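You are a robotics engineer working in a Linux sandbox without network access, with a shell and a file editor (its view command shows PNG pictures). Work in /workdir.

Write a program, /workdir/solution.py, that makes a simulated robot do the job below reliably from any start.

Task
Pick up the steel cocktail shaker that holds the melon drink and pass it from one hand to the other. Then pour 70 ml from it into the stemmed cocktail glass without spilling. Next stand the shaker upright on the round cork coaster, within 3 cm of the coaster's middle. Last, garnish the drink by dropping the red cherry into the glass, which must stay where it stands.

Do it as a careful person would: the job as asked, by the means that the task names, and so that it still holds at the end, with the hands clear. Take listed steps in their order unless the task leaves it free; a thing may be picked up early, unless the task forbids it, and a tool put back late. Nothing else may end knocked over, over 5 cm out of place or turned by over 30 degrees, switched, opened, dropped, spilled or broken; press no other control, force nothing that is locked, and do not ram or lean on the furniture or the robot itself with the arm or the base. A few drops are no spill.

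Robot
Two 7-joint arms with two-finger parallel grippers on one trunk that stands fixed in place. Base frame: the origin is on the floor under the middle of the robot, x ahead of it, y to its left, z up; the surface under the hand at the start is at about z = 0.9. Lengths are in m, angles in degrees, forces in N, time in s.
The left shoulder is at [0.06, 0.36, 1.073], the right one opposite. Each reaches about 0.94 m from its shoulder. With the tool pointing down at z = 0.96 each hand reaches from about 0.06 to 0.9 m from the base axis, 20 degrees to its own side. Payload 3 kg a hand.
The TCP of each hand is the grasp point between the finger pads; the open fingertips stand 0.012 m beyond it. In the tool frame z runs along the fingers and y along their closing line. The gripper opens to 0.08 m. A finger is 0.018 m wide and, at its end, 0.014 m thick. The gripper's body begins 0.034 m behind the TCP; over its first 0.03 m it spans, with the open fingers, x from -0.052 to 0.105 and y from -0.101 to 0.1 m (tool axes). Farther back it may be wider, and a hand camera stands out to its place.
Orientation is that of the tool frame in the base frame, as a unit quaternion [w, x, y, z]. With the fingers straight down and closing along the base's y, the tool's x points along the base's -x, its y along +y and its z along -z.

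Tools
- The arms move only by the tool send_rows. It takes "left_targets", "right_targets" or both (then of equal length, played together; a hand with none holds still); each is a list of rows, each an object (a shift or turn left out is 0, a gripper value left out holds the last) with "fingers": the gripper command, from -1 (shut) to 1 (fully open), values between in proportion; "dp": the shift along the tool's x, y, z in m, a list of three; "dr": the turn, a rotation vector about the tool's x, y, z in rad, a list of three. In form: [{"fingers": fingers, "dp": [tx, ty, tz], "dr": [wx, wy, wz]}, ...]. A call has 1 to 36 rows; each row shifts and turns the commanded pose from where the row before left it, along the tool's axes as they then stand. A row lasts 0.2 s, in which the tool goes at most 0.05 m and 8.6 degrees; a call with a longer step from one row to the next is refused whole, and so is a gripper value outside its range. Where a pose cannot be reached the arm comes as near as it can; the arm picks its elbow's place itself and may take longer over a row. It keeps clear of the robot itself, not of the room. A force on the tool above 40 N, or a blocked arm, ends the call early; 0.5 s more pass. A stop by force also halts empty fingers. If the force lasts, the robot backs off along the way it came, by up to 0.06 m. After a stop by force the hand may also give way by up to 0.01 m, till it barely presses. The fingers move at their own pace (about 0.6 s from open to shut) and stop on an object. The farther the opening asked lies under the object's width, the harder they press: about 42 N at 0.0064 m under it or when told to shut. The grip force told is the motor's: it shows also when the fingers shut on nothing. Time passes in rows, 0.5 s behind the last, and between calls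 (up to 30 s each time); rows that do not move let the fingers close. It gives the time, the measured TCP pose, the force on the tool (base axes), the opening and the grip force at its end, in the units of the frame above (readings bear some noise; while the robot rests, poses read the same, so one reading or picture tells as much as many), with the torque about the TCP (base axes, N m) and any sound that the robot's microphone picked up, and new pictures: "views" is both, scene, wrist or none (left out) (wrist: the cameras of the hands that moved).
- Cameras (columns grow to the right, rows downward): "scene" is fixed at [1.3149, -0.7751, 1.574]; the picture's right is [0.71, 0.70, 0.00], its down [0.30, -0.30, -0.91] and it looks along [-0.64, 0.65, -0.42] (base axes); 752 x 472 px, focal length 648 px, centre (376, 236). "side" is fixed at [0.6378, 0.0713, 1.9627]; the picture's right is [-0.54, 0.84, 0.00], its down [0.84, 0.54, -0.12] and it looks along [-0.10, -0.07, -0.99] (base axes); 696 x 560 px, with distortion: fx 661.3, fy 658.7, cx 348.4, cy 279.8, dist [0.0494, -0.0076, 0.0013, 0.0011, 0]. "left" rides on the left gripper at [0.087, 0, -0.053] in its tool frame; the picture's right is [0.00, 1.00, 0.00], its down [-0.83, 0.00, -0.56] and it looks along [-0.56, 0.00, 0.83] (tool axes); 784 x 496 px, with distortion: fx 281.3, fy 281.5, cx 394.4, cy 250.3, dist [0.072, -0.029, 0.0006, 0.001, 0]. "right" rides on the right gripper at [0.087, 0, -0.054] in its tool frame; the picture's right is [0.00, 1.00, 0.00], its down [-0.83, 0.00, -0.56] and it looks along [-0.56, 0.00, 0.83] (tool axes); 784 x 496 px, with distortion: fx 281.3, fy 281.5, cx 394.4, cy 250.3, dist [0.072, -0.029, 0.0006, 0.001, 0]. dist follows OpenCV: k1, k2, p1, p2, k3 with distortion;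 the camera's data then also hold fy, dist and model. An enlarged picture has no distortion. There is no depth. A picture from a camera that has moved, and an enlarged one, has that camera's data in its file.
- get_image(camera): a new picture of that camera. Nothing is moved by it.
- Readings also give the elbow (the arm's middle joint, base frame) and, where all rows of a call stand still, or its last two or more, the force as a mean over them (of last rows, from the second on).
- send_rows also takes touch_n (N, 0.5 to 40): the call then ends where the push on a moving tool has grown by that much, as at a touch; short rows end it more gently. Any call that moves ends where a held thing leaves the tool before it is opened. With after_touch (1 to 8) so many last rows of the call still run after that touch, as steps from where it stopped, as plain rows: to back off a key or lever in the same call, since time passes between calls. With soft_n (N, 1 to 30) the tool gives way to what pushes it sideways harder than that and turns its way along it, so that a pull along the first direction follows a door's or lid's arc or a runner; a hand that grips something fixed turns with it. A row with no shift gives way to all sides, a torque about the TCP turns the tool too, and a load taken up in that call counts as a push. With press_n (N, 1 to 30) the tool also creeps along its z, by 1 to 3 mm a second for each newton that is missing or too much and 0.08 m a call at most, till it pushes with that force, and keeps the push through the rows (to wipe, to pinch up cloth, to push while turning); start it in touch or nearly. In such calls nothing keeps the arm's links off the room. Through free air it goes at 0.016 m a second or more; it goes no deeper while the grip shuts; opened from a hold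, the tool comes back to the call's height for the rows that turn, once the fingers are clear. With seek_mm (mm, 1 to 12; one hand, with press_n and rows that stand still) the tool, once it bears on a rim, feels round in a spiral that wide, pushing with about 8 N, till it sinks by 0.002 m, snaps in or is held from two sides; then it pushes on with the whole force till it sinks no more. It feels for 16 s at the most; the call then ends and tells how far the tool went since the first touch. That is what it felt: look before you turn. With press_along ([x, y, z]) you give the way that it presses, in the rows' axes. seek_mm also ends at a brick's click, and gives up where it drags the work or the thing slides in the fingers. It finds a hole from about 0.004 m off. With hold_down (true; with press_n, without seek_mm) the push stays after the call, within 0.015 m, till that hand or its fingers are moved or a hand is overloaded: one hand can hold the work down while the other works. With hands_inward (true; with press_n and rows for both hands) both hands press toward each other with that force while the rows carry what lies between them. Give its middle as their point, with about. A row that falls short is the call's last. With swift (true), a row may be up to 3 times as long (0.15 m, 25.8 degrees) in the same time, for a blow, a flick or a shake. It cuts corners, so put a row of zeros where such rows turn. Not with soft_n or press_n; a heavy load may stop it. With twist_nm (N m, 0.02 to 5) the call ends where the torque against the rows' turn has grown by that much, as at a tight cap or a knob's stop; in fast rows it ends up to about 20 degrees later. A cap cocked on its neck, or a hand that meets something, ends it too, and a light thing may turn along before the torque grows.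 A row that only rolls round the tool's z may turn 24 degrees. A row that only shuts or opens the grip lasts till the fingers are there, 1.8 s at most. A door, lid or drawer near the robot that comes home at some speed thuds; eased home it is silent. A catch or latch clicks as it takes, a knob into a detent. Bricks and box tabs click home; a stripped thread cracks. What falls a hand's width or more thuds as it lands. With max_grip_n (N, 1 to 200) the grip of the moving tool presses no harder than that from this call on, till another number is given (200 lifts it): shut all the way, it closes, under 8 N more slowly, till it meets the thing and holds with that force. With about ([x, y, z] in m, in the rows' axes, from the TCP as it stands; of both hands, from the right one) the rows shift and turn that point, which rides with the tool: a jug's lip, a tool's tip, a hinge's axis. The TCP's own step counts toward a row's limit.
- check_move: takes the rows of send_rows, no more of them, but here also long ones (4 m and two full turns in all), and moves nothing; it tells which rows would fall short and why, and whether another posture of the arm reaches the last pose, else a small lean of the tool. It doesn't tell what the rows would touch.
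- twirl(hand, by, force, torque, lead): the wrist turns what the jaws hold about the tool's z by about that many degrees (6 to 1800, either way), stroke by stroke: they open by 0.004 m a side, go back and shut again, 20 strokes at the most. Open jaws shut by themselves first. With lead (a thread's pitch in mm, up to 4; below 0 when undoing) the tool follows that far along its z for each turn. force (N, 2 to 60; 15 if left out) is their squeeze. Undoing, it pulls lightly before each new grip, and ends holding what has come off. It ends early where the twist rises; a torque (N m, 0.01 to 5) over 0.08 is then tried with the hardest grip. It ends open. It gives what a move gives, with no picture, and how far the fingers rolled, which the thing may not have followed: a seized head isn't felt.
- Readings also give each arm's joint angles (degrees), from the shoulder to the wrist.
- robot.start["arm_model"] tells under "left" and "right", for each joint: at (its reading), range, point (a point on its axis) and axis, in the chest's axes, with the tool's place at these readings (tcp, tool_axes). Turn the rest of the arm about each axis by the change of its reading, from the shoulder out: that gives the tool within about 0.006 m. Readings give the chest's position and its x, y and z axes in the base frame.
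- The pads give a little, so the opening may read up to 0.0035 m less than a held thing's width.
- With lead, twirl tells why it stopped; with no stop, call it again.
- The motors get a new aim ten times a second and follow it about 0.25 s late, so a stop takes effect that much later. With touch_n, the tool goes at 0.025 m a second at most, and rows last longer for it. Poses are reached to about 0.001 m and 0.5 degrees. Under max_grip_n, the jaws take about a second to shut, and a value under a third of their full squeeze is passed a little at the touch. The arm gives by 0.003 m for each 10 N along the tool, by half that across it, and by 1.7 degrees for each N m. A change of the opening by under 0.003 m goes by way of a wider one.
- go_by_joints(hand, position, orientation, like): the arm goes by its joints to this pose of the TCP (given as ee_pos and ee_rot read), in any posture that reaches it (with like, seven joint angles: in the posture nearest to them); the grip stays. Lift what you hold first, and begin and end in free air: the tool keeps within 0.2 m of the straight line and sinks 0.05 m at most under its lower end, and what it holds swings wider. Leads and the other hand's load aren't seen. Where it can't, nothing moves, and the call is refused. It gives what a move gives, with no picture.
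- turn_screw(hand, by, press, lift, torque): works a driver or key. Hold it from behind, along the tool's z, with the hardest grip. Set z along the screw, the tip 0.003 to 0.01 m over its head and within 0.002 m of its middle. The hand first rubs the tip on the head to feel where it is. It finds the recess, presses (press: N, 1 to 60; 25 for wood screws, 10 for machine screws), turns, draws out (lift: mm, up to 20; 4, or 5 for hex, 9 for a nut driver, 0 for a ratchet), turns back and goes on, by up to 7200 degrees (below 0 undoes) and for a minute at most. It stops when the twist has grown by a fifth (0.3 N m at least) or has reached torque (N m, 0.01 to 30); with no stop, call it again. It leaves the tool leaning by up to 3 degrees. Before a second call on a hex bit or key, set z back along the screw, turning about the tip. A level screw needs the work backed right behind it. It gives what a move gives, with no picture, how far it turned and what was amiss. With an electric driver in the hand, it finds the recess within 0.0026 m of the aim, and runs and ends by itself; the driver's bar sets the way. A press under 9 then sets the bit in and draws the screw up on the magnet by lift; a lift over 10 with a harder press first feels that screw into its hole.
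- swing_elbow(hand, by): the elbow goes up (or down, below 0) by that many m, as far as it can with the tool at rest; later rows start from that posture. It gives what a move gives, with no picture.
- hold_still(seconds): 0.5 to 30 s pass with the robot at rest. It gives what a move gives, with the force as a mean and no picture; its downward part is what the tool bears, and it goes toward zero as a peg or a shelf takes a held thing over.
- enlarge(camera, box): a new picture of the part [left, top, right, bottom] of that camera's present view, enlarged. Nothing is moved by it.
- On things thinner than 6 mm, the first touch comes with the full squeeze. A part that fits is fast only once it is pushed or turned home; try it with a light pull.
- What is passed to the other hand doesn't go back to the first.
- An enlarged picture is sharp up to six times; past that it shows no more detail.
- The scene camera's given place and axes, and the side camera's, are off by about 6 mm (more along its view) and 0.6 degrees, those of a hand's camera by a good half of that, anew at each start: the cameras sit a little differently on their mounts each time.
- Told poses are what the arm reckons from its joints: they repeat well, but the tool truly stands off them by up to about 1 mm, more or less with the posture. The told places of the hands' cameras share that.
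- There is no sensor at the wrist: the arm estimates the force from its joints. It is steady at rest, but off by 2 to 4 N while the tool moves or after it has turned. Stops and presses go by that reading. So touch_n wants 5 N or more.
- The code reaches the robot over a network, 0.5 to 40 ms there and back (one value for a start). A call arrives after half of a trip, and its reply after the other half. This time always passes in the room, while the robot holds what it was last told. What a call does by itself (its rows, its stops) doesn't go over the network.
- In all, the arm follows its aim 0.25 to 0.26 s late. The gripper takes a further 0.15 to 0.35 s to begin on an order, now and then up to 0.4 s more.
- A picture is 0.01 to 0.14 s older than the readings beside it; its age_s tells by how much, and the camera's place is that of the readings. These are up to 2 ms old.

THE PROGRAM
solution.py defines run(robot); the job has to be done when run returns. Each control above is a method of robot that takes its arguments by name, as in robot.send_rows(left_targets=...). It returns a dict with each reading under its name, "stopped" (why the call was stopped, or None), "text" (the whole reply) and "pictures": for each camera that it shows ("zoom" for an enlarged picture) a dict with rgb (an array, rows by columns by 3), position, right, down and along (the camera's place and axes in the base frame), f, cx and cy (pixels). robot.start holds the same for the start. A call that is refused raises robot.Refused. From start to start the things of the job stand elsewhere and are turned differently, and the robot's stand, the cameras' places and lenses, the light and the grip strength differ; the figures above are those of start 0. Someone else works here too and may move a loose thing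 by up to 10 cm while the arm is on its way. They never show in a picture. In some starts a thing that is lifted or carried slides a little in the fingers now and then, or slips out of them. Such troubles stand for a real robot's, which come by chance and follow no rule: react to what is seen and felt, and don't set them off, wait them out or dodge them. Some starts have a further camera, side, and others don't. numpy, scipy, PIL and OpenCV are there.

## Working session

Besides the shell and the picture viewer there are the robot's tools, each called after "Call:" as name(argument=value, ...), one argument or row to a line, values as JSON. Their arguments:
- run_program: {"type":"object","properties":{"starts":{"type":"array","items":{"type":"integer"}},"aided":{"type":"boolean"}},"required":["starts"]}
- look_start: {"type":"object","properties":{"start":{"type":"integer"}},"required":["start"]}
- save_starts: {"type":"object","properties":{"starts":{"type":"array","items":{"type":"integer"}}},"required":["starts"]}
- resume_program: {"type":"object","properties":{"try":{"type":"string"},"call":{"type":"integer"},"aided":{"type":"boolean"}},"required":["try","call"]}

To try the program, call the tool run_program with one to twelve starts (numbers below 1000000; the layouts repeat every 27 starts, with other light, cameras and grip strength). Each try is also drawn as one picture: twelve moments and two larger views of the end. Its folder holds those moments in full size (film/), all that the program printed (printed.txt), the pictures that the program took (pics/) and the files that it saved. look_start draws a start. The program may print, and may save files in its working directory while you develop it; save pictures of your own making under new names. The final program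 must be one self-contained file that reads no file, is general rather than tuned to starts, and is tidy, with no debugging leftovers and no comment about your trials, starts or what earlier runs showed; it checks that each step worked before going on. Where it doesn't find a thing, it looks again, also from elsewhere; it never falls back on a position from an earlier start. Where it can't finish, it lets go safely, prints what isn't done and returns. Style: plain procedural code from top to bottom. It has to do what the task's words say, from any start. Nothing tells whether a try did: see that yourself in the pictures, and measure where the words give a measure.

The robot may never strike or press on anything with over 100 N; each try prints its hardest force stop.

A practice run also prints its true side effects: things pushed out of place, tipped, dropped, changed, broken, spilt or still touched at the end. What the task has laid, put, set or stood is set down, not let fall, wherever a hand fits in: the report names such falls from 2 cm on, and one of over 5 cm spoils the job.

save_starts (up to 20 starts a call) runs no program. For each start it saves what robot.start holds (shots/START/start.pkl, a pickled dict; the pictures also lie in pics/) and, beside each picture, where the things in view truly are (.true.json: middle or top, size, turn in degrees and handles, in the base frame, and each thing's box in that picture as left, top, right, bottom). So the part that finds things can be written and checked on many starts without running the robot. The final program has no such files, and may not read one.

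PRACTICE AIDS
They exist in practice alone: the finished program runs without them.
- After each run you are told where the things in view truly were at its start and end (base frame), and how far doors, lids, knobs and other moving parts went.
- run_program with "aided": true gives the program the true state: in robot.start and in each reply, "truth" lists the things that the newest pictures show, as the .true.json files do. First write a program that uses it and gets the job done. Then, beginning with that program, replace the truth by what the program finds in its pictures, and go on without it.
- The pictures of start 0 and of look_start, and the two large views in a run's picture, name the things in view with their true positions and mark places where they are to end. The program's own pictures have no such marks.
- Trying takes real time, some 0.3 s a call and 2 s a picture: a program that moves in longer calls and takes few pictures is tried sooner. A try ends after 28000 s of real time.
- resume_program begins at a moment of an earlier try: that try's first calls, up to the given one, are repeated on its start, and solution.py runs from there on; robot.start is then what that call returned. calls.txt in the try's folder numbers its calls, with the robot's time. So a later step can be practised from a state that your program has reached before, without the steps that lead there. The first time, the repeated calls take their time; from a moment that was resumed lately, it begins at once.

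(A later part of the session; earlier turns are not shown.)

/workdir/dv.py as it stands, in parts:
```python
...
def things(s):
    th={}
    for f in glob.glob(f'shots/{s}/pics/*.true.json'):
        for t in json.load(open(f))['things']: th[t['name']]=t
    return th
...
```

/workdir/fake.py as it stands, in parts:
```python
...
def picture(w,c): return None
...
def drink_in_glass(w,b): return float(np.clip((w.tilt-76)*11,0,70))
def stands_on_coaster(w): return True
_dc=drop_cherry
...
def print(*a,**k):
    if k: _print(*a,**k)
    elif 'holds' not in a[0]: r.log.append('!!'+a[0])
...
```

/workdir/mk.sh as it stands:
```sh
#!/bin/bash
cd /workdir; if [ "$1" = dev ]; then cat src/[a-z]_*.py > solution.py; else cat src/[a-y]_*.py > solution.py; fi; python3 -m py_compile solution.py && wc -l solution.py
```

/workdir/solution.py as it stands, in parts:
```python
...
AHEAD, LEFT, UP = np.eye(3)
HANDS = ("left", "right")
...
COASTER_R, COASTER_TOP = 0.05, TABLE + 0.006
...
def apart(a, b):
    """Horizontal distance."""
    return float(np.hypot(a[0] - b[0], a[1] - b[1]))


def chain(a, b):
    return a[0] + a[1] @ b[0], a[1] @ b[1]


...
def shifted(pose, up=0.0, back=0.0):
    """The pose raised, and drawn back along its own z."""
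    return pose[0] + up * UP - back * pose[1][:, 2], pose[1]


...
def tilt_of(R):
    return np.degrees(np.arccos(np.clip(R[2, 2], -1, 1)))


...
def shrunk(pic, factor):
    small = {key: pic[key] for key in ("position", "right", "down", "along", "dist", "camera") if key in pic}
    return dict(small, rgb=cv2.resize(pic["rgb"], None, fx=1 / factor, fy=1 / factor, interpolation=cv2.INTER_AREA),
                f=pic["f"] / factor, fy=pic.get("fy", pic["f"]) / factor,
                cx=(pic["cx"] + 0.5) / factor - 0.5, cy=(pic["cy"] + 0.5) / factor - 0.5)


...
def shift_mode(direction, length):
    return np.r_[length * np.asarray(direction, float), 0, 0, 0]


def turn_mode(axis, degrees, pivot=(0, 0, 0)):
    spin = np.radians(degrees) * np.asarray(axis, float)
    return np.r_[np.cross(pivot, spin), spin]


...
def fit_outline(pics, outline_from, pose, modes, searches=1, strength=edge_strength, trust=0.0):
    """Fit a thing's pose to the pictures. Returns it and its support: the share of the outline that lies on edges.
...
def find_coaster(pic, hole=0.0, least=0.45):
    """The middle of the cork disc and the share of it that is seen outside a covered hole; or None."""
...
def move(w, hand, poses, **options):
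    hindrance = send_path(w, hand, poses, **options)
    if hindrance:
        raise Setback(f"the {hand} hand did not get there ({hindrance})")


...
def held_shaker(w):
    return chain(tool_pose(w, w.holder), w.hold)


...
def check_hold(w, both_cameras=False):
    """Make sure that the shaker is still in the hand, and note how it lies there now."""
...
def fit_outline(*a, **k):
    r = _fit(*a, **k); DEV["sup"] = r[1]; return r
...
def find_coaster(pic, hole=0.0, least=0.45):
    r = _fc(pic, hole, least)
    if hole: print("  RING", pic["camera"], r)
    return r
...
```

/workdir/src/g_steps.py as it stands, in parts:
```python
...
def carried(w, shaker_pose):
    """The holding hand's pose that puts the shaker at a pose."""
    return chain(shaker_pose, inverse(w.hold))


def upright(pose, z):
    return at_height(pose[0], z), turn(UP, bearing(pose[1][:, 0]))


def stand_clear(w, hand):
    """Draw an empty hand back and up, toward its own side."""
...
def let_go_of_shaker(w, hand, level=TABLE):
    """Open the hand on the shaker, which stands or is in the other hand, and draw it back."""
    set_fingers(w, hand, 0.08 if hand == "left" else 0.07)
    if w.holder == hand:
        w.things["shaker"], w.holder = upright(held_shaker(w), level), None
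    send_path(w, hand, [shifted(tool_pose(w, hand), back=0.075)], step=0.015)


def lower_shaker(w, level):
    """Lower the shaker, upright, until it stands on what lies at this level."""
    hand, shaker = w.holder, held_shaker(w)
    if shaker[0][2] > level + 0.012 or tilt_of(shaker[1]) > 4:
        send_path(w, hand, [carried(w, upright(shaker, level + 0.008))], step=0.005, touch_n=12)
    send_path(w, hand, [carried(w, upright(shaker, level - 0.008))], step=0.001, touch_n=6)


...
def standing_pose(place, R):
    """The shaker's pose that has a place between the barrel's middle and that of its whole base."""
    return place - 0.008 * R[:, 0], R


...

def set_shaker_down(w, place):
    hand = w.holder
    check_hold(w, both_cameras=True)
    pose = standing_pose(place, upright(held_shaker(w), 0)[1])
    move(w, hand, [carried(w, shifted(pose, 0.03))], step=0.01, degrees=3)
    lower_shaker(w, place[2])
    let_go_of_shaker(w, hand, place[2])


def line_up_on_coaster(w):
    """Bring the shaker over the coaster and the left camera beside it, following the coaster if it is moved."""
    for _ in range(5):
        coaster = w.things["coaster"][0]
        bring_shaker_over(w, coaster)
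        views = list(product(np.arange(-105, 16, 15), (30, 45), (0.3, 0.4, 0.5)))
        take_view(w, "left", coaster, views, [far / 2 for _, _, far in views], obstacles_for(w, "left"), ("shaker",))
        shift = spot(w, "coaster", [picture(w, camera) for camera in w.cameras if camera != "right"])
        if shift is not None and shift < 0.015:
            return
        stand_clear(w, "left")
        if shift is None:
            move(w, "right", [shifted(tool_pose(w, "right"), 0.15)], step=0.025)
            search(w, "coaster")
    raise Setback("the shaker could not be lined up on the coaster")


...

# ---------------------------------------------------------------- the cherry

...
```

View /workdir/tmp/m.png

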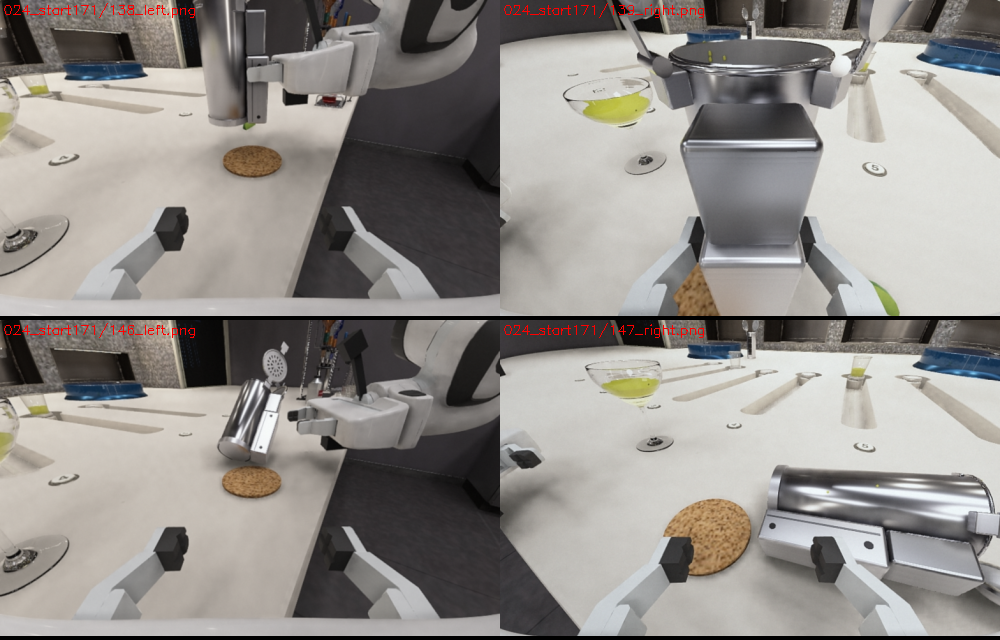

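```bash
cd /workdir && grep -h "RING left" runs/02[1-3]*/log.txt | awk -F', ' '{printf "%.2f ", $NF+0}'; echo; python3 - <<'EOF'
def sub(p,*pairs):
    s=open(p).read()
    for old,new in pairs:
        assert s.count(old)==1,(p,old,s.count(old))
        s=s.replace(old,new)
    open(p,'w').write(s)
s=open('src/g_steps.py').read()
old1=s[s.index('def set_shaker_down('):s.index('def line_up_on_coaster(')]
new1='''def touch_down(w, place):
    """Bring the shaker from just over a place down onto it, and keep hold of it."""
    check_hold(w, both_cameras=True)
    pose = standing_pose(place, upright(held_shaker(w), 0)[1])
    move(w, w.holder, [carried(w, shifted(pose, 0.03))], step=0.01, degrees=3)
    lower_shaker(w, place[2])


'''
old2=s[s.index('def stands_on_coaster('):s.index('# ---------------------------------------------------------------- the cherry')]
new2='''def is_on_coaster(shaker, pics):
    """Whether the shaker is upright and a picture shows the coaster's edge close around its foot."""
    foot = chain(shaker, (0.008 * AHEAD, np.eye(3)))[0]
    finds = [find_coaster(pic, hole=0.04, least=0.2) for pic in pics]
    return tilt_of(shaker[1]) < 6 and any(found and apart(found[0], foot) < 0.018 for found in finds)


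def stays_on_coaster(w):
    """Whether the hands' cameras show the shaker standing where it was let go, on the coaster."""
    pics = [picture(w, hand) for hand in HANDS]
    modes = [shift_mode(AHEAD, 0.005), shift_mode(LEFT, 0.005), turn_mode(UP, 5)]
    halved = [shrunk(pic, 2) for pic in pics]
    pose, support = fit_outline(halved, shaker_outline, w.things["shaker"], modes, searches=2, trust=0.1)
    if support < 0.3:
        return False
    w.things["shaker"] = pose
    return is_on_coaster(pose, pics)


def stand_shaker_on_coaster(w):
    """On the coaster's edge the shaker would topple, so look at its foot before letting go."""
    for _ in range(4):
        line_up_on_coaster(w)
        touch_down(w, w.things["coaster"][0])
        check_hold(w, both_cameras=True)
        if is_on_coaster(held_shaker(w), [picture(w, "left")]):
            break
    let_go_of_shaker(w, "right", COASTER_TOP)
    if not stays_on_coaster(w):
        print("Not done: the shaker is not seen standing at the coaster's middle.")
    for hand in HANDS:
        stand_clear(w, hand)


'''
sub('src/g_steps.py',(old1,new1),(old2,new2),
('''            set_shaker_down(w, place)
''','''            touch_down(w, place)
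            let_go_of_shaker(w, w.holder, place[2])
'''))
sub('fake.py',('def stands_on_coaster(w): return True','def stays_on_coaster(w): return True\ndef is_on_coaster(*a): return True'))
EOF
tail -17 solution.py > tmp/test_tail.py; ./mk.sh dev; cat tmp/test_tail.py >> solution.py; python3 -m py_compile solution.py; head -3 tmp/test_tail.py; python3 fake.py 0 0 3 | cut -c1-250
```

```text
0.45 0.46 0.41 0.45 0.50 0.34 0.55 0.36 0.28 0.21 0.49 0.33 0.39 0.56 0.34 0.32 0.42 0.43 0.36 0.44 0.31 0.34 0.38 0.38 0.51 0.37 0.36 0.31 
1579 solution.py
    sys.stdout.flush()

# test: the coaster and the cherry are elsewhere after the last look
3  rwaiti:1.00@100/4 lshake:0.81@-42/3 right:1.00@-117 glass:0.89@85 lview:1.00@-45/1 the s:1.00@20 lview:1.00@-60/11 lcherr:1.00@-160/90 lglass:1.00@-135/75 146s cpu3
```

Call:
run_program(
  starts=[171,177,180,186],
  aided=true,
)

```text
start 171: the program ran to its end; ended at 254 s after 189 calls; force stops 0; side effects: none; picture: runs/025_start171/film.png
truly, at the start (base frame, m): right cocktail shaker middle [0.67, 0.298, 0.979], turned -90.0 degrees; cocktail glass middle [0.764, -0.015, 0.97], turned 133.0 degrees; coaster middle [0.65, -0.257, 0.903], turned 52.0 degrees; cocktail cherry middle [0.598, 0.155, 0.91], turned -57.0 degrees; right cocktail shaker strainer middle [0.685, 0.261, 1.105], turned to 102.0 degrees (shut 0.0, open 104.0); right cocktail shaker lid middle [0.691, 0.342, 1.099], turned to 102.1 degrees (shut 0.0, open 104.0)
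truly, at the end (base frame, m): right cocktail shaker middle [0.644, -0.26, 0.985], turned 120.0 degrees; cocktail glass middle [0.764, -0.015, 0.97], turned 133.0 degrees; coaster middle [0.651, -0.257, 0.903], turned 52.0 degrees; cocktail cherry middle [0.763, -0.004, 1.004], turned 14.0 degrees; right cocktail shaker lid middle [0.647, -0.307, 1.105], turned to 99.9 degrees (shut 0.0, open 104.0); right cocktail shaker strainer middle [0.611, -0.235, 1.111], turned to 102.8 degrees (shut 0.0, open 104.0); third lane button middle [0.92, 0.189, 0.9], slid to -0.0 (shut 0.0, open 0.003); lime wedge middle [0.744, -0.4, 0.909], turned -90.0 degrees; lane drive switch middle [0.613, -0.75, 0.915], turned to 90.0 degrees (shut 0.0, open 90.0)
truly, parts that move: right cocktail shaker strainer turns from 0 (shut) to 104 (open) degrees: 102 at the start, 102 to 102.8 on the way, 102.8 at the end; right cocktail shaker lid turns from 0 (shut) to 104 (open) degrees: 102.1 at the start, 99.2 to 102.7 on the way, 99.9 at the end; third lane button slides from 0 (shut) to 3 (open) mm: -0 at the start, -0 to -0 on the way, -0 at the end; second lane button slides from 0 (shut) to 3 (open) mm: -0 at the start, -0 to -0 on the way, -0 at the end; fourth lane button slides from 0 (shut) to 3 (open) mm: -0 at the start, -0 to -0 on the way, -0 at the end; fifth lane button slides from 0 (shut) to 3 (open) mm: -0 at the start, -0 to -0 on the way, -0 at the end; lane drive switch turns from 0 (shut) to 90 (open) degrees: 90 at the start, 90 to 90 on the way, 90 at the end
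The glass holds 72 ml.
TEST coaster [ 0.053 -0.026  0.   ]
TEST cherry

start 177: the program ran to its end; ended at 245 s after 188 calls; force stops 0; side effects: none; picture: runs/025_start177/film.png
truly, at the start (base frame, m): right cocktail shaker middle [0.599, 0.417, 0.979], turned -90.0 degrees; cocktail glass middle [0.723, 0.208, 0.97], turned 157.0 degrees; coaster middle [0.601, 0.024, 0.903], turned -164.0 degrees; cocktail cherry middle [0.655, 0.346, 0.91], turned 164.0 degrees; right cocktail shaker lid middle [0.62, 0.461, 1.099], turned to 102.1 degrees (shut 0.0, open 104.0); right cocktail shaker strainer middle [0.614, 0.38, 1.105], turned to 102.0 degrees (shut 0.0, open 104.0)
truly, at the end (base frame, m): right cocktail shaker middle [0.597, 0.022, 0.985], turned 150.0 degrees; cocktail glass middle [0.723, 0.208, 0.97], turned 157.0 degrees; coaster middle [0.602, 0.025, 0.903], turned -164.0 degrees; right cocktail shaker lid middle [0.625, -0.018, 1.105], turned to 100.9 degrees (shut 0.0, open 104.0); right cocktail shaker strainer middle [0.557, 0.027, 1.111], turned to 102.9 degrees (shut 0.0, open 104.0); lime wedge middle [0.71, -0.212, 0.909], turned -90.0 degrees; third lane button middle [0.92, 0.239, 0.9], slid to -0.0 (shut 0.0, open 0.003); second lane button middle [0.942, 0.534, 0.9], slid to -0.0 (shut 0.0, open 0.003)
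truly, parts that move: right cocktail shaker lid turns from 0 (shut) to 104 (open) degrees: 102.1 at the start, 100.2 to 103.2 on the way, 100.9 at the end; right cocktail shaker strainer turns from 0 (shut) to 104 (open) degrees: 102 at the start, 102 to 102.9 on the way, 102.9 at the end; second lane button slides from 0 (shut) to 3 (open) mm: -0 at the start, -0 to -0 on the way, -0 at the end; third lane button slides from 0 (shut) to 3 (open) mm: -0 at the start, -0 to -0 on the way, -0 at the end; fourth lane button slides from 0 (shut) to 3 (open) mm: -0 at the start, -0 to -0 on the way, -0 at the end
The glass holds 69 ml.
TEST coaster [ 0.047 -0.007  0.   ]
TEST cherry

start 180: the program ran to its end; ended at 249 s after 184 calls; force stops 0; side effects: none; picture: runs/025_start180/film.png
truly, at the start (base frame, m): right cocktail shaker middle [0.767, 0.507, 0.979], turned -90.0 degrees; cocktail glass middle [0.71, 0.203, 0.97], turned -139.0 degrees; coaster middle [0.747, 0.011, 0.903], turned -93.0 degrees; cocktail cherry middle [0.642, 0.333, 0.91], turned -4.0 degrees; right cocktail shaker strainer middle [0.782, 0.47, 1.105], turned to 102.0 degrees (shut 0.0, open 104.0)
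truly, at the end (base frame, m): right cocktail shaker middle [0.742, 0.006, 0.985], turned 140.0 degrees; cocktail glass middle [0.71, 0.203, 0.97], turned -139.0 degrees; coaster middle [0.747, 0.011, 0.903], turned -93.0 degrees; cocktail cherry middle [0.72, 0.211, 1.002], turned 5.0 degrees; lime wedge middle [0.71, -0.16, 0.909], turned -90.0 degrees; right cocktail shaker lid middle [0.762, -0.038, 1.105], turned to 100.3 degrees (shut 0.0, open 104.0); right cocktail shaker strainer middle [0.703, 0.019, 1.111], turned to 102.8 degrees (shut 0.0, open 104.0); third lane button middle [0.92, 0.239, 0.9], slid to -0.0 (shut 0.0, open 0.003); fifth lane button middle [0.959, -0.346, 0.9], slid to -0.0 (shut 0.0, open 0.003); fourth lane button middle [0.926, -0.054, 0.9], slid to -0.0 (shut 0.0, open 0.003); second lane button middle [0.942, 0.534, 0.9], slid to -0.0 (shut 0.0, open 0.003)
truly, parts that move: right cocktail shaker strainer turns from 0 (shut) to 104 (open) degrees: 102 at the start, 102 to 102.8 on the way, 102.8 at the end; right cocktail shaker lid turns from 0 (shut) to 104 (open) degrees: 102.1 at the start, 99.7 to 102.9 on the way, 100.3 at the end; second lane button slides from 0 (shut) to 3 (open) mm: -0 at the start, -0 to -0 on the way, -0 at the end; third lane button slides from 0 (shut) to 3 (open) mm: -0 at the start, -0 to -0 on the way, -0 at the end; first lane button slides from 0 (shut) to 3 (open) mm: -0 at the start, -0 to -0 on the way, -0 at the end; fourth lane button slides from 0 (shut) to 3 (open) mm: -0 at the start, -0 to -0 on the way, -0 at the end; fifth lane button slides from 0 (shut) to 3 (open) mm: -0 at the start, -0 to -0 on the way, -0 at the end
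The glass holds 70 ml.
TEST coaster [ 0.056 -0.041  0.   ]
TEST cherry

start 186: the program ran to its end; ended at 259 s after 184 calls; force stops 0; side effects: none; picture: runs/025_start186/film.png
truly, at the start (base frame, m): right cocktail shaker middle [0.777, 0.336, 0.979], turned -90.0 degrees; cocktail glass middle [0.84, -0.083, 0.97], turned -61.0 degrees; coaster middle [0.644, -0.033, 0.903], turned -32.0 degrees; cocktail cherry middle [0.807, 0.158, 0.91], turned -65.0 degrees; right cocktail shaker strainer middle [0.792, 0.299, 1.105], turned to 102.0 degrees (shut 0.0, open 104.0); right cocktail shaker lid middle [0.798, 0.38, 1.099], turned to 102.1 degrees (shut 0.0, open 104.0)
truly, at the end (base frame, m): right cocktail shaker middle [0.64, -0.036, 0.985], turned 140.0 degrees; cocktail glass middle [0.84, -0.083, 0.97], turned -61.0 degrees; coaster middle [0.645, -0.032, 0.903], turned -32.0 degrees; cocktail cherry middle [0.844, -0.094, 1.002], turned -101.0 degrees; right cocktail shaker lid middle [0.66, -0.08, 1.105], turned to 100.4 degrees (shut 0.0, open 104.0); right cocktail shaker strainer middle [0.601, -0.023, 1.111], turned to 102.7 degrees (shut 0.0, open 104.0); lime wedge middle [0.76, -0.322, 0.909], turned -90.0 degrees; third lane button middle [0.97, 0.189, 0.9], slid to -0.0 (shut 0.0, open 0.003)
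truly, parts that move: right cocktail shaker strainer turns from 0 (shut) to 104 (open) degrees: 102 at the start, 102 to 102.7 on the way, 102.7 at the end; right cocktail shaker lid turns from 0 (shut) to 104 (open) degrees: 102.1 at the start, 99.7 to 102.8 on the way, 100.4 at the end; second lane button slides from 0 (shut) to 3 (open) mm: -0 at the start, -0 to -0 on the way, -0 at the end; third lane button slides from 0 (shut) to 3 (open) mm: -0 at the start, -0 to -0 on the way, -0 at the end; fourth lane button slides from 0 (shut) to 3 (open) mm: -0 at the start, -0 to -0 on the way, -0 at the end; fifth lane button slides from 0 (shut) to 3 (open) mm: -0 at the start, -0 to -0 on the way, -0 at the end
The glass holds 70 ml.
TEST coaster [0.042 0.006 0.   ]
TEST cherry
```

```bash
cd /workdir && sed -i 's/is_on_coaster(held_shaker(w), \[picture(w, "left")\])/is_on_coaster(held_shaker(w), [picture(w, camera) for camera in w.cameras])/' src/g_steps.py && ./mk.sh && python3 - <<'EOF'
import ast,re,builtins
src=open('solution.py').read(); t=ast.parse(src)
loads={n.id for n in ast.walk(t) if isinstance(n,ast.Name) and isinstance(n.ctx,ast.Load)}
top=set()
for n in t.body:
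    if isinstance(n,(ast.FunctionDef,ast.ClassDef)): top.add(n.name)
    elif isinstance(n,ast.Assign): top|={m.id for g in n.targets for m in ast.walk(g) if isinstance(m,ast.Name)}
    elif isinstance(n,(ast.Import,ast.ImportFrom)): top|={(a.asname or a.name) for a in n.names}
print('unused top:',top-loads)
for f in t.body:
    if isinstance(f,ast.FunctionDef):
        st={n.id for n in ast.walk(f) if isinstance(n,ast.Name) and isinstance(n.ctx,ast.Store)}|{a.arg for n in ast.walk(f) if isinstance(n,ast.arguments) for a in n.args+([n.kwarg] if n.kwarg else [])}|{n.name for n in ast.walk(f) if isinstance(n,(ast.FunctionDef,ast.ExceptHandler)) and n is not f and n.name}
        ld={n.id for n in ast.walk(f) if isinstance(n,ast.Name) and isinstance(n.ctx,ast.Load)}
        if st-ld-{'_'}: print(f.name,'unused',st-ld-{'_'})
        if ld-st-top-set(dir(builtins)): print(f.name,'UNDEFINED',ld-st-top-set(dir(builtins)))
print([ (i+1,len(l)) for i,l in enumerate(src.split('\n')) if len(l)>120])
print(re.findall(r'.*(?:open\(|print\(|truth|start \d|trial|debug).*',src))
print(re.findall(r'\n{4,}',src), repr(src[-60:]))
EOF
grep -n "#" solution.py | grep -v -- "-----"
```

```text
1493 solution.py
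unused top: {'run'}
glass_outline unused {'eye'}
spot_coaster unused {'w'}
spot_cherry unused {'w'}
[]
['        trials = np.vstack([best, rng.multivariate_normal(best, spread, count)])', '        score = -0.002 * (trials ** 2).sum(axis=1)', '            score += edge_support(pic, *draw_outline(pic, outline[::2], *varied(pose, modes, trials)), blur) / len(pics)', '        elite = trials[np.argsort(-score)[:count // 40]]', '    print(f"The glass holds {poured:.0f} ml.")', '        print("Not done: the shaker is not seen standing at the coaster\'s middle.")', '            print(f"Not done: {\', \'.join(name for name, _ in steps[k:])}; {trouble}.")', '                print(f"What the hands hold could not be put down: {more_trouble}.")']
[] 'could not be put down: {more_trouble}.")\n            return\n'
21:# The shaker's frame: origin under the barrel's middle, z up its axis, x toward the block.
26:# The inside of the glass's bowl: its radius at depths under the rim.
37:# The fingers' azimuth and pitch.
536:# Balls are rows (x, y, z, radius). Obstacles are upright drums with rounded edges:
537:# rows (x, y, radius, bottom, top, rounding).
954:    if jumps.max() < 0.25:  # no level line: little drink, or a choppy one
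```

```bash
cd /workdir && sed -i 's/\btrials\b/tested/g' src/b_vision.py && ./mk.sh && cp solution.py good_v2.py && md5sum solution.py
```

```text
1493 solution.py
65817035f289050798ddc4a76c8d2b64  solution.py
```

Call:
run_program(
  starts=[212,213,214,215,216,217,218,219,220,221,222,223],
)

```text
start 212: the program ran to its end; ended at 217 s after 151 calls; force stops 0; side effects: none; picture: runs/026_start212/film.png
truly, at the start (base frame, m): right cocktail shaker middle [0.759, -0.001, 0.979], turned -90.0 degrees; cocktail glass middle [0.748, -0.143, 0.97], turned 145.0 degrees; coaster middle [0.74, -0.351, 0.903], turned -40.0 degrees; cocktail cherry middle [0.651, -0.046, 0.91], turned -163.0 degrees; right cocktail shaker lid middle [0.78, 0.043, 1.099], turned to 102.1 degrees (shut 0.0, open 104.0); right cocktail shaker strainer middle [0.774, -0.038, 1.105], turned to 102.0 degrees (shut 0.0, open 104.0)
truly, at the end (base frame, m): right cocktail shaker middle [0.73, -0.345, 0.985], turned 121.0 degrees; cocktail glass middle [0.748, -0.143, 0.97], turned 145.0 degrees; coaster middle [0.741, -0.351, 0.903], turned -40.0 degrees; right cocktail shaker lid middle [0.734, -0.393, 1.105], turned to 99.8 degrees (shut 0.0, open 104.0); lane drive switch middle [0.613, -0.7, 0.915], turned to 90.0 degrees (shut 0.0, open 90.0); right cocktail shaker strainer middle [0.697, -0.321, 1.111], turned to 102.9 degrees (shut 0.0, open 104.0); lime wedge middle [0.71, -0.467, 0.909], turned -90.0 degrees; bar spoon middle [0.552, -0.9, 0.904], turned -90.0 degrees
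truly, parts that move: right cocktail shaker lid turns from 0 (shut) to 104 (open) degrees: 102.1 at the start, 99.6 to 102.8 on the way, 99.8 at the end; right cocktail shaker strainer turns from 0 (shut) to 104 (open) degrees: 102 at the start, 102 to 102.9 on the way, 102.9 at the end; fourth lane button slides from 0 (shut) to 3 (open) mm: -0 at the start, -0 to -0 on the way, -0 at the end; third lane button slides from 0 (shut) to 3 (open) mm: -0 at the start, -0 to -0 on the way, -0 at the end; fifth lane button slides from 0 (shut) to 3 (open) mm: -0 at the start, -0 to -0 on the way, -0 at the end; lane drive switch turns from 0 (shut) to 90 (open) degrees: 90 at the start, 90 to 90 on the way, 90 at the end; sixth lane button slides from 0 (shut) to 3 (open) mm: -0 at the start, -0 to -0 on the way, -0 at the end
The glass holds 70 ml.

start 213: the program ran to its end; ended at 224 s after 153 calls; force stops 0; side effects: none; picture: runs/026_start213/film.png
truly, at the start (base frame, m): right cocktail shaker middle [0.777, 0.336, 0.979], turned -90.0 degrees; cocktail glass middle [0.84, -0.083, 0.97], turned -61.0 degrees; coaster middle [0.644, -0.033, 0.903], turned -32.0 degrees; cocktail cherry middle [0.807, 0.158, 0.91], turned -65.0 degrees; right cocktail shaker strainer middle [0.792, 0.299, 1.105], turned to 102.0 degrees (shut 0.0, open 104.0); right cocktail shaker lid middle [0.798, 0.38, 1.099], turned to 102.1 degrees (shut 0.0, open 104.0)
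truly, at the end (base frame, m): right cocktail shaker middle [0.648, -0.026, 0.985], turned 140.0 degrees; cocktail glass middle [0.84, -0.083, 0.97], turned -61.0 degrees; coaster middle [0.646, -0.031, 0.903], turned -32.0 degrees; cocktail cherry middle [0.845, -0.072, 1.004], turned -19.0 degrees; right cocktail shaker lid middle [0.668, -0.07, 1.105], turned to 99.7 degrees (shut 0.0, open 104.0); right cocktail shaker strainer middle [0.609, -0.014, 1.111], turned to 102.9 degrees (shut 0.0, open 104.0); lime wedge middle [0.76, -0.322, 0.909], turned -90.0 degrees; third lane button middle [0.97, 0.189, 0.9], slid to -0.0 (shut 0.0, open 0.003)
truly, parts that move: right cocktail shaker strainer turns from 0 (shut) to 104 (open) degrees: 102 at the start, 102 to 102.9 on the way, 102.9 at the end; right cocktail shaker lid turns from 0 (shut) to 104 (open) degrees: 102.1 at the start, 99.4 to 102.9 on the way, 99.7 at the end; second lane button slides from 0 (shut) to 3 (open) mm: -0 at the start, -0 to -0 on the way, -0 at the end; third lane button slides from 0 (shut) to 3 (open) mm: -0 at the start, -0 to -0 on the way, -0 at the end; fourth lane button slides from 0 (shut) to 3 (open) mm: -0 at the start, -0 to -0 on the way, -0 at the end; fifth lane button slides from 0 (shut) to 3 (open) mm: -0 at the start, -0 to -0 on the way, -0 at the end
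The glass holds 69 ml.

start 214: the program ran to its end; ended at 200 s after 145 calls; force stops 0; side effects: none; picture: runs/026_start214/film.png
truly, at the start (base frame, m): right cocktail shaker middle [0.57, 0.432, 0.979], turned -90.0 degrees; cocktail glass middle [0.717, 0.141, 0.97], turned 27.0 degrees; coaster middle [0.626, -0.058, 0.903], turned -21.0 degrees; cocktail cherry middle [0.697, 0.297, 0.91], turned -92.0 degrees; right cocktail shaker strainer middle [0.585, 0.395, 1.105], turned to 102.0 degrees (shut 0.0, open 104.0); right cocktail shaker lid middle [0.591, 0.476, 1.099], turned to 102.1 degrees (shut 0.0, open 104.0)
truly, at the end (base frame, m): right cocktail shaker middle [0.62, -0.062, 0.985], turned 140.0 degrees; cocktail glass middle [0.717, 0.141, 0.97], turned 27.0 degrees; coaster middle [0.626, -0.058, 0.903], turned -21.0 degrees; right cocktail shaker lid middle [0.64, -0.106, 1.105], turned to 100.8 degrees (shut 0.0, open 104.0); right cocktail shaker strainer middle [0.581, -0.05, 1.111], turned to 102.8 degrees (shut 0.0, open 104.0); lime wedge middle [0.71, -0.219, 0.909], turned -90.0 degrees; third lane button middle [0.92, 0.239, 0.9], slid to -0.0 (shut 0.0, open 0.003)
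truly, parts that move: right cocktail shaker strainer turns from 0 (shut) to 104 (open) degrees: 102 at the start, 102 to 102.8 on the way, 102.8 at the end; right cocktail shaker lid turns from 0 (shut) to 104 (open) degrees: 102.1 at the start, 100.5 to 103.3 on the way, 100.8 at the end; second lane button slides from 0 (shut) to 3 (open) mm: -0 at the start, -0 to -0 on the way, -0 at the end; third lane button slides from 0 (shut) to 3 (open) mm: -0 at the start, -0 to -0 on the way, -0 at the end; fourth lane button slides from 0 (shut) to 3 (open) mm: -0 at the start, -0 to -0 on the way, -0 at the end; lane drive switch turns from 0 (shut) to 90 (open) degrees: 90 at the start, 90 to 90 on the way, 90 at the end
The glass holds 69 ml.

start 215: the program ran to its end; ended at 214 s after 151 calls; force stops 0; side effects: none; picture: runs/026_start215/film.png
truly, at the start (base frame, m): right cocktail shaker middle [0.774, 0.211, 0.979], turned -90.0 degrees; cocktail glass middle [0.667, -0.035, 0.97], turned 160.0 degrees; coaster middle [0.673, -0.191, 0.903], turned 99.0 degrees; cocktail cherry middle [0.619, 0.069, 0.91], turned -123.0 degrees; right cocktail shaker strainer middle [0.789, 0.174, 1.105], turned to 102.0 degrees (shut 0.0, open 104.0); right cocktail shaker lid middle [0.795, 0.255, 1.099], turned to 102.1 degrees (shut 0.0, open 104.0); lime wedge middle [0.667, -0.3, 0.909], turned -90.0 degrees
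truly, at the end (base frame, m): right cocktail shaker middle [0.664, -0.193, 0.985], turned 130.0 degrees; cocktail glass middle [0.667, -0.035, 0.97], turned 160.0 degrees; coaster middle [0.673, -0.191, 0.903], turned 99.0 degrees; right cocktail shaker lid middle [0.676, -0.239, 1.105], turned to 99.9 degrees (shut 0.0, open 104.0); right cocktail shaker strainer middle [0.628, -0.174, 1.111], turned to 102.9 degrees (shut 0.0, open 104.0); lime wedge middle [0.667, -0.3, 0.909], turned -90.0 degrees; lane drive switch middle [0.613, -0.65, 0.915], turned to 90.0 degrees (shut 0.0, open 90.0)
truly, parts that move: right cocktail shaker strainer turns from 0 (shut) to 104 (open) degrees: 102 at the start, 102 to 102.9 on the way, 102.9 at the end; right cocktail shaker lid turns from 0 (shut) to 104 (open) degrees: 102.1 at the start, 99.6 to 103 on the way, 99.9 at the end; third lane button slides from 0 (shut) to 3 (open) mm: -0 at the start, -0 to -0 on the way, -0 at the end; fourth lane button slides from 0 (shut) to 3 (open) mm: -0 at the start, -0 to -0 on the way, -0 at the end; second lane button slides from 0 (shut) to 3 (open) mm: -0 at the start, -0 to -0 on the way, -0 at the end; fifth lane button slides from 0 (shut) to 3 (open) mm: -0 at the start, -0 to -0 on the way, -0 at the end; lane drive switch turns from 0 (shut) to 90 (open) degrees: 90 at the start, 90 to 90 on the way, 90 at the end
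The glass holds 69 ml.

start 216: the program ran to its end; ended at 208 s after 150 calls; force stops 0; side effects: none; picture: runs/026_start216/film.png
truly, at the start (base frame, m): right cocktail shaker middle [0.682, 0.238, 0.979], turned -90.0 degrees; cocktail glass middle [0.772, 0.073, 0.97], turned -81.0 degrees; coaster middle [0.638, -0.175, 0.903], turned 19.0 degrees; cocktail cherry middle [0.55, 0.15, 0.91], turned -37.0 degrees; right cocktail shaker strainer middle [0.697, 0.201, 1.105], turned to 102.0 degrees (shut 0.0, open 104.0); right cocktail shaker lid middle [0.703, 0.282, 1.099], turned to 102.1 degrees (shut 0.0, open 104.0)
truly, at the end (base frame, m): right cocktail shaker middle [0.63, -0.178, 0.985], turned 130.0 degrees; cocktail glass middle [0.772, 0.073, 0.97], turned -81.0 degrees; coaster middle [0.638, -0.175, 0.903], turned 19.0 degrees; cocktail cherry middle [0.761, 0.074, 1.003], turned 1.0 degrees; right cocktail shaker lid middle [0.643, -0.224, 1.105], turned to 100.1 degrees (shut 0.0, open 104.0); right cocktail shaker strainer middle [0.594, -0.16, 1.111], turned to 102.6 degrees (shut 0.0, open 104.0); third lane button middle [0.92, 0.289, 0.9], slid to -0.0 (shut 0.0, open 0.003); lime wedge middle [0.761, -0.3, 0.909], turned -90.0 degrees; fourth lane button middle [0.926, -0.004, 0.9], slid to -0.0 (shut 0.0, open 0.003)
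truly, parts that move: right cocktail shaker strainer turns from 0 (shut) to 104 (open) degrees: 102 at the start, 102 to 102.6 on the way, 102.6 at the end; right cocktail shaker lid turns from 0 (shut) to 104 (open) degrees: 102.1 at the start, 99.8 to 102.7 on the way, 100.1 at the end; third lane button slides from 0 (shut) to 3 (open) mm: -0 at the start, -0 to -0 on the way, -0 at the end; fourth lane button slides from 0 (shut) to 3 (open) mm: -0 at the start, -0 to -0 on the way, -0 at the end; fifth lane button slides from 0 (shut) to 3 (open) mm: -0 at the start, -0 to -0 on the way, -0 at the end; lane drive switch turns from 0 (shut) to 90 (open) degrees: 90 at the start, 90 to 90 on the way, 90 at the end
The glass holds 69 ml.

start 217: the program ran to its end; ended at 212 s after 153 calls; force stops 0; side effects: none; picture: runs/026_start217/film.png
truly, at the start (base frame, m): right cocktail shaker middle [0.749, 0.199, 0.979], turned -90.0 degrees; cocktail glass middle [0.763, -0.106, 0.97], turned 139.0 degrees; coaster middle [0.582, -0.23, 0.903], turned -128.0 degrees; cocktail cherry middle [0.648, -0.047, 0.91], turned -3.0 degrees; right cocktail shaker strainer middle [0.764, 0.162, 1.105], turned to 102.0 degrees (shut 0.0, open 104.0); right cocktail shaker lid middle [0.77, 0.243, 1.099], turned to 102.1 degrees (shut 0.0, open 104.0)
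truly, at the end (base frame, m): right cocktail shaker middle [0.575, -0.236, 0.985], turned 150.0 degrees; cocktail glass middle [0.763, -0.106, 0.97], turned 139.0 degrees; coaster middle [0.583, -0.23, 0.903], turned -128.0 degrees; cocktail cherry middle [0.77, -0.108, 1.003], turned -112.0 degrees; right cocktail shaker lid middle [0.603, -0.275, 1.105], turned to 99.8 degrees (shut 0.0, open 104.0); right cocktail shaker strainer middle [0.535, -0.231, 1.111], turned to 103.4 degrees (shut 0.0, open 104.0); lane drive switch middle [0.613, -0.75, 0.915], turned to 90.0 degrees (shut 0.0, open 90.0); lime wedge middle [0.71, -0.433, 0.909], turned -90.0 degrees
truly, parts that move: right cocktail shaker strainer turns from 0 (shut) to 104 (open) degrees: 102 at the start, 102 to 103.4 on the way, 103.4 at the end; right cocktail shaker lid turns from 0 (shut) to 104 (open) degrees: 102.1 at the start, 99.5 to 102.7 on the way, 99.8 at the end; third lane button slides from 0 (shut) to 3 (open) mm: -0 at the start, -0 to -0 on the way, -0 at the end; fourth lane button slides from 0 (shut) to 3 (open) mm: -0 at the start, -0 to -0 on the way, -0 at the end; second lane button slides from 0 (shut) to 3 (open) mm: -0 at the start, -0 to -0 on the way, -0 at the end; fifth lane button slides from 0 (shut) to 3 (open) mm: -0 at the start, -0 to -0 on the way, -0 at the end; lane drive switch turns from 0 (shut) to 90 (open) degrees: 90 at the start, 90 to 90 on the way, 90 at the end
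The glass holds 69 ml.

start 218: the program ran to its end; ended at 209 s after 145 calls; force stops 0; side effects: none; picture: runs/026_start218/film.png
truly, at the start (base frame, m): right cocktail shaker middle [0.652, 0.413, 0.979], turned -90.0 degrees; cocktail glass middle [0.84, 0.114, 0.97], turned -100.0 degrees; coaster middle [0.853, -0.189, 0.903], turned -111.0 degrees; cocktail cherry middle [0.763, 0.317, 0.91], turned 48.0 degrees; right cocktail shaker strainer middle [0.667, 0.376, 1.105], turned to 102.0 degrees (shut 0.0, open 104.0); right cocktail shaker lid middle [0.673, 0.457, 1.099], turned to 102.1 degrees (shut 0.0, open 104.0)
truly, at the end (base frame, m): right cocktail shaker middle [0.844, -0.19, 0.985], turned 120.0 degrees; cocktail glass middle [0.84, 0.114, 0.97], turned -100.0 degrees; coaster middle [0.854, -0.188, 0.903], turned -112.0 degrees; right cocktail shaker lid middle [0.848, -0.238, 1.105], turned to 99.9 degrees (shut 0.0, open 104.0); right cocktail shaker strainer middle [0.812, -0.166, 1.111], turned to 102.6 degrees (shut 0.0, open 104.0); lime wedge middle [0.76, -0.263, 0.909], turned -90.0 degrees; third lane button middle [0.97, 0.289, 0.9], slid to -0.0 (shut 0.0, open 0.003); second lane button middle [0.992, 0.584, 0.9], slid to -0.0 (shut 0.0, open 0.003); fifth lane button middle [1.009, -0.296, 0.9], slid to -0.0 (shut 0.0, open 0.003)
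truly, parts that move: right cocktail shaker strainer turns from 0 (shut) to 104 (open) degrees: 102 at the start, 102 to 102.6 on the way, 102.6 at the end; right cocktail shaker lid turns from 0 (shut) to 104 (open) degrees: 102.1 at the start, 99.7 to 102.7 on the way, 99.9 at the end; third lane button slides from 0 (shut) to 3 (open) mm: -0 at the start, -0 to -0 on the way, -0 at the end; second lane button slides from 0 (shut) to 3 (open) mm: -0 at the start, -0 to -0 on the way, -0 at the end; fourth lane button slides from 0 (shut) to 3 (open) mm: -0 at the start, -0 to -0 on the way, -0 at the end; fifth lane button slides from 0 (shut) to 3 (open) mm: -0 at the start, -0 to -0 on the way, -0 at the end; lane drive switch turns from 0 (shut) to 90 (open) degrees: 90 at the start, 90 to 90 on the way, 90 at the end
The glass holds 69 ml.

start 219: the program ran to its end; ended at 207 s after 150 calls; force stops 0; side effects: none; picture: runs/026_start219/film.png
truly, at the start (base frame, m): right cocktail shaker middle [0.531, 0.358, 0.979], turned -90.0 degrees; cocktail glass middle [0.67, -0.003, 0.97], turned -37.0 degrees; coaster middle [0.694, -0.377, 0.903], turned 116.0 degrees; cocktail cherry middle [0.531, 0.033, 0.91], turned -47.0 degrees; right cocktail shaker strainer middle [0.546, 0.321, 1.105], turned to 102.0 degrees (shut 0.0, open 104.0); right cocktail shaker lid middle [0.552, 0.402, 1.099], turned to 102.1 degrees (shut 0.0, open 104.0); lime wedge middle [0.591, -0.35, 0.909], turned -90.0 degrees
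truly, at the end (base frame, m): right cocktail shaker middle [0.687, -0.374, 0.985], turned 120.0 degrees; cocktail glass middle [0.67, -0.003, 0.97], turned -37.0 degrees; coaster middle [0.694, -0.376, 0.903], turned 116.0 degrees; right cocktail shaker lid middle [0.691, -0.422, 1.105], turned to 100.1 degrees (shut 0.0, open 104.0); right cocktail shaker strainer middle [0.655, -0.35, 1.111], turned to 102.7 degrees (shut 0.0, open 104.0); lime wedge middle [0.591, -0.35, 0.909], turned -90.0 degrees; third lane button middle [0.87, 0.239, 0.9], slid to -0.0 (shut 0.0, open 0.003); fourth lane button middle [0.876, -0.054, 0.9], slid to -0.0 (shut 0.0, open 0.003)
truly, parts that move: right cocktail shaker strainer turns from 0 (shut) to 104 (open) degrees: 102 at the start, 102 to 102.7 on the way, 102.7 at the end; right cocktail shaker lid turns from 0 (shut) to 104 (open) degrees: 102.1 at the start, 99.8 to 103 on the way, 100.1 at the end; third lane button slides from 0 (shut) to 3 (open) mm: -0 at the start, -0 to -0 on the way, -0 at the end; second lane button slides from 0 (shut) to 3 (open) mm: -0 at the start, -0 to -0 on the way, -0 at the end; fourth lane button slides from 0 (shut) to 3 (open) mm: -0 at the start, -0 to -0 on the way, -0 at the end; fifth lane button slides from 0 (shut) to 3 (open) mm: -0 at the start, -0 to -0 on the way, -0 at the end; lane drive switch turns from 0 (shut) to 90 (open) degrees: 90 at the start, 90 to 90 on the way, 90 at the end; sixth lane button slides from 0 (shut) to 3 (open) mm: -0 at the start, -0 to -0 on the way, -0 at the end
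The glass holds 69 ml.

start 220: the program ran to its end; ended at 210 s after 150 calls; force stops 0; side effects: none; picture: runs/026_start220/film.png
truly, at the start (base frame, m): right cocktail shaker middle [0.712, 0.21, 0.979], turned -90.0 degrees; cocktail glass middle [0.841, 0.056, 0.97], turned 24.0 degrees; coaster middle [0.684, -0.051, 0.903], turned 98.0 degrees; cocktail cherry middle [0.728, 0.086, 0.91], turned 60.0 degrees; right cocktail shaker strainer middle [0.727, 0.173, 1.105], turned to 102.0 degrees (shut 0.0, open 104.0); right cocktail shaker lid middle [0.733, 0.254, 1.099], turned to 102.1 degrees (shut 0.0, open 104.0)
truly, at the end (base frame, m): right cocktail shaker middle [0.68, -0.054, 0.985], turned 140.0 degrees; cocktail glass middle [0.841, 0.056, 0.97], turned 24.0 degrees; coaster middle [0.685, -0.05, 0.903], turned 98.0 degrees; right cocktail shaker lid middle [0.7, -0.097, 1.105], turned to 99.7 degrees (shut 0.0, open 104.0); right cocktail shaker strainer middle [0.642, -0.042, 1.111], turned to 102.6 degrees (shut 0.0, open 104.0); lime wedge middle [0.76, -0.26, 0.909], turned -90.0 degrees; third lane button middle [0.97, 0.239, 0.9], slid to -0.0 (shut 0.0, open 0.003); second lane button middle [0.992, 0.534, 0.9], slid to -0.0 (shut 0.0, open 0.003)
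truly, parts that move: right cocktail shaker strainer turns from 0 (shut) to 104 (open) degrees: 102 at the start, 102 to 102.6 on the way, 102.6 at the end; right cocktail shaker lid turns from 0 (shut) to 104 (open) degrees: 102.1 at the start, 99.4 to 102.7 on the way, 99.7 at the end; third lane button slides from 0 (shut) to 3 (open) mm: -0 at the start, -0 to -0 on the way, -0 at the end; fourth lane button slides from 0 (shut) to 3 (open) mm: -0 at the start, -0 to -0 on the way, -0 at the end; fifth lane button slides from 0 (shut) to 3 (open) mm: -0 at the start, -0 to -0 on the way, -0 at the end; second lane button slides from 0 (shut) to 3 (open) mm: -0 at the start, -0 to -0 on the way, -0 at the end
The glass holds 70 ml.

start 221: the program ran to its end; ended at 87 s after 41 calls; force stops 0; side effects: shaker right tipped; spilled 109 ml or g; shaker right was dropped, not set down; something was spilt; picture: runs/026_start221/film.png
truly, at the start (base frame, m): right cocktail shaker middle [0.548, 0.464, 0.979], turned -90.0 degrees; cocktail glass middle [0.7, 0.155, 0.97], turned -103.0 degrees; coaster middle [0.616, -0.132, 0.903], turned 177.0 degrees; cocktail cherry middle [0.563, 0.299, 0.91], turned -73.0 degrees; right cocktail shaker strainer middle [0.563, 0.427, 1.105], turned to 102.0 degrees (shut 0.0, open 104.0); right cocktail shaker lid middle [0.569, 0.508, 1.099], turned to 102.1 degrees (shut 0.0, open 104.0)
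truly, at the end (base frame, m): right cocktail shaker middle [0.233, 1.102, 0.033], turned -102.0 degrees; cocktail glass middle [0.7, 0.155, 0.97], turned -103.0 degrees; coaster middle [0.616, -0.132, 0.903], turned 177.0 degrees; cocktail cherry middle [0.563, 0.299, 0.91], turned -73.0 degrees
truly, parts that move: right cocktail shaker strainer turns from 0 (shut) to 104 (open) degrees: 102 at the start, 102 to 103.9 on the way, 103.9 at the end; right cocktail shaker lid turns from 0 (shut) to 104 (open) degrees: 102.1 at the start, 98.8 to 102.3 on the way, 100.4 at the end; second lane button slides from 0 (shut) to 3 (open) mm: -0 at the start, -0 to -0 on the way, -0 at the end; third lane button slides from 0 (shut) to 3 (open) mm: -0 at the start, -0 to -0 on the way, -0 at the end
Not done: picking up and passing the shaker, pouring, standing the shaker on the coaster, the garnish; the left hand has no clear way to the shaker.

start 222: the program ran to its end; ended at 207 s after 146 calls; force stops 0; side effects: none; picture: runs/026_start222/film.png
truly, at the start (base frame, m): right cocktail shaker middle [0.694, 0.336, 0.979], turned -90.0 degrees; cocktail glass middle [0.821, 0.101, 0.97], turned -17.0 degrees; coaster middle [0.805, -0.152, 0.903], turned 151.0 degrees; cocktail cherry middle [0.706, 0.156, 0.91], turned 73.0 degrees; right cocktail shaker strainer middle [0.709, 0.299, 1.105], turned to 102.0 degrees (shut 0.0, open 104.0); right cocktail shaker lid middle [0.715, 0.38, 1.099], turned to 102.1 degrees (shut 0.0, open 104.0)
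truly, at the end (base frame, m): right cocktail shaker middle [0.798, -0.155, 0.985], turned 130.0 degrees; cocktail glass middle [0.821, 0.101, 0.97], turned -17.0 degrees; coaster middle [0.806, -0.152, 0.903], turned 151.0 degrees; right cocktail shaker lid middle [0.81, -0.202, 1.105], turned to 100.3 degrees (shut 0.0, open 104.0); right cocktail shaker strainer middle [0.761, -0.137, 1.111], turned to 102.7 degrees (shut 0.0, open 104.0); lime wedge middle [0.844, -0.35, 0.909], turned -90.0 degrees; third lane button middle [0.97, 0.239, 0.9], slid to -0.0 (shut 0.0, open 0.003); second lane button middle [0.992, 0.534, 0.9], slid to -0.0 (shut 0.0, open 0.003); fifth lane button middle [1.009, -0.346, 0.9], slid to -0.0 (shut 0.0, open 0.003)
truly, parts that move: right cocktail shaker strainer turns from 0 (shut) to 104 (open) degrees: 102 at the start, 102 to 102.7 on the way, 102.7 at the end; right cocktail shaker lid turns from 0 (shut) to 104 (open) degrees: 102.1 at the start, 100 to 103 on the way, 100.3 at the end; third lane button slides from 0 (shut) to 3 (open) mm: -0 at the start, -0 to -0 on the way, -0 at the end; second lane button slides from 0 (shut) to 3 (open) mm: -0 at the start, -0 to -0 on the way, -0 at the end; fourth lane button slides from 0 (shut) to 3 (open) mm: -0 at the start, -0 to -0 on the way, -0 at the end; fifth lane button slides from 0 (shut) to 3 (open) mm: -0 at the start, -0 to -0 on the way, -0 at the end; lane drive switch turns from 0 (shut) to 90 (open) degrees: 90 at the start, 90 to 90 on the way, 90 at the end
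The glass holds 70 ml.

start 223: the program ran to its end; ended at 204 s after 145 calls; force stops 0; side effects: none; picture: runs/026_start223/film.png
truly, at the start (base frame, m): right cocktail shaker middle [0.639, 0.27, 0.979], turned -90.0 degrees; cocktail glass middle [0.698, -0.025, 0.97], turned -171.0 degrees; coaster middle [0.633, -0.163, 0.903], turned 98.0 degrees; cocktail cherry middle [0.598, 0.07, 0.91], turned 136.0 degrees; right cocktail shaker strainer middle [0.654, 0.233, 1.105], turned to 102.0 degrees (shut 0.0, open 104.0); right cocktail shaker lid middle [0.66, 0.314, 1.099], turned to 102.1 degrees (shut 0.0, open 104.0); lime wedge middle [0.662, -0.3, 0.909], turned -90.0 degrees
truly, at the end (base frame, m): right cocktail shaker middle [0.625, -0.166, 0.985], turned 130.0 degrees; cocktail glass middle [0.698, -0.025, 0.97], turned -171.0 degrees; coaster middle [0.632, -0.163, 0.903], turned 98.0 degrees; right cocktail shaker lid middle [0.637, -0.213, 1.105], turned to 100.4 degrees (shut 0.0, open 104.0); right cocktail shaker strainer middle [0.589, -0.148, 1.111], turned to 102.4 degrees (shut 0.0, open 104.0); lime wedge middle [0.662, -0.3, 0.909], turned -90.0 degrees; fourth lane button middle [0.926, -0.004, 0.9], slid to -0.0 (shut 0.0, open 0.003); third lane button middle [0.92, 0.289, 0.9], slid to -0.0 (shut 0.0, open 0.003)
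truly, parts that move: right cocktail shaker strainer turns from 0 (shut) to 104 (open) degrees: 102 at the start, 102 to 102.4 on the way, 102.4 at the end; right cocktail shaker lid turns from 0 (shut) to 104 (open) degrees: 102.1 at the start, 100.1 to 102.8 on the way, 100.4 at the end; third lane button slides from 0 (shut) to 3 (open) mm: -0 at the start, -0 to -0 on the way, -0 at the end; fourth lane button slides from 0 (shut) to 3 (open) mm: -0 at the start, -0 to -0 on the way, -0 at the end; fifth lane button slides from 0 (shut) to 3 (open) mm: -0 at the start, -0 to -0 on the way, -0 at the end; lane drive switch turns from 0 (shut) to 90 (open) degrees: 90 at the start, 90 to 90 on the way, 90 at the end
The glass holds 69 ml.
```

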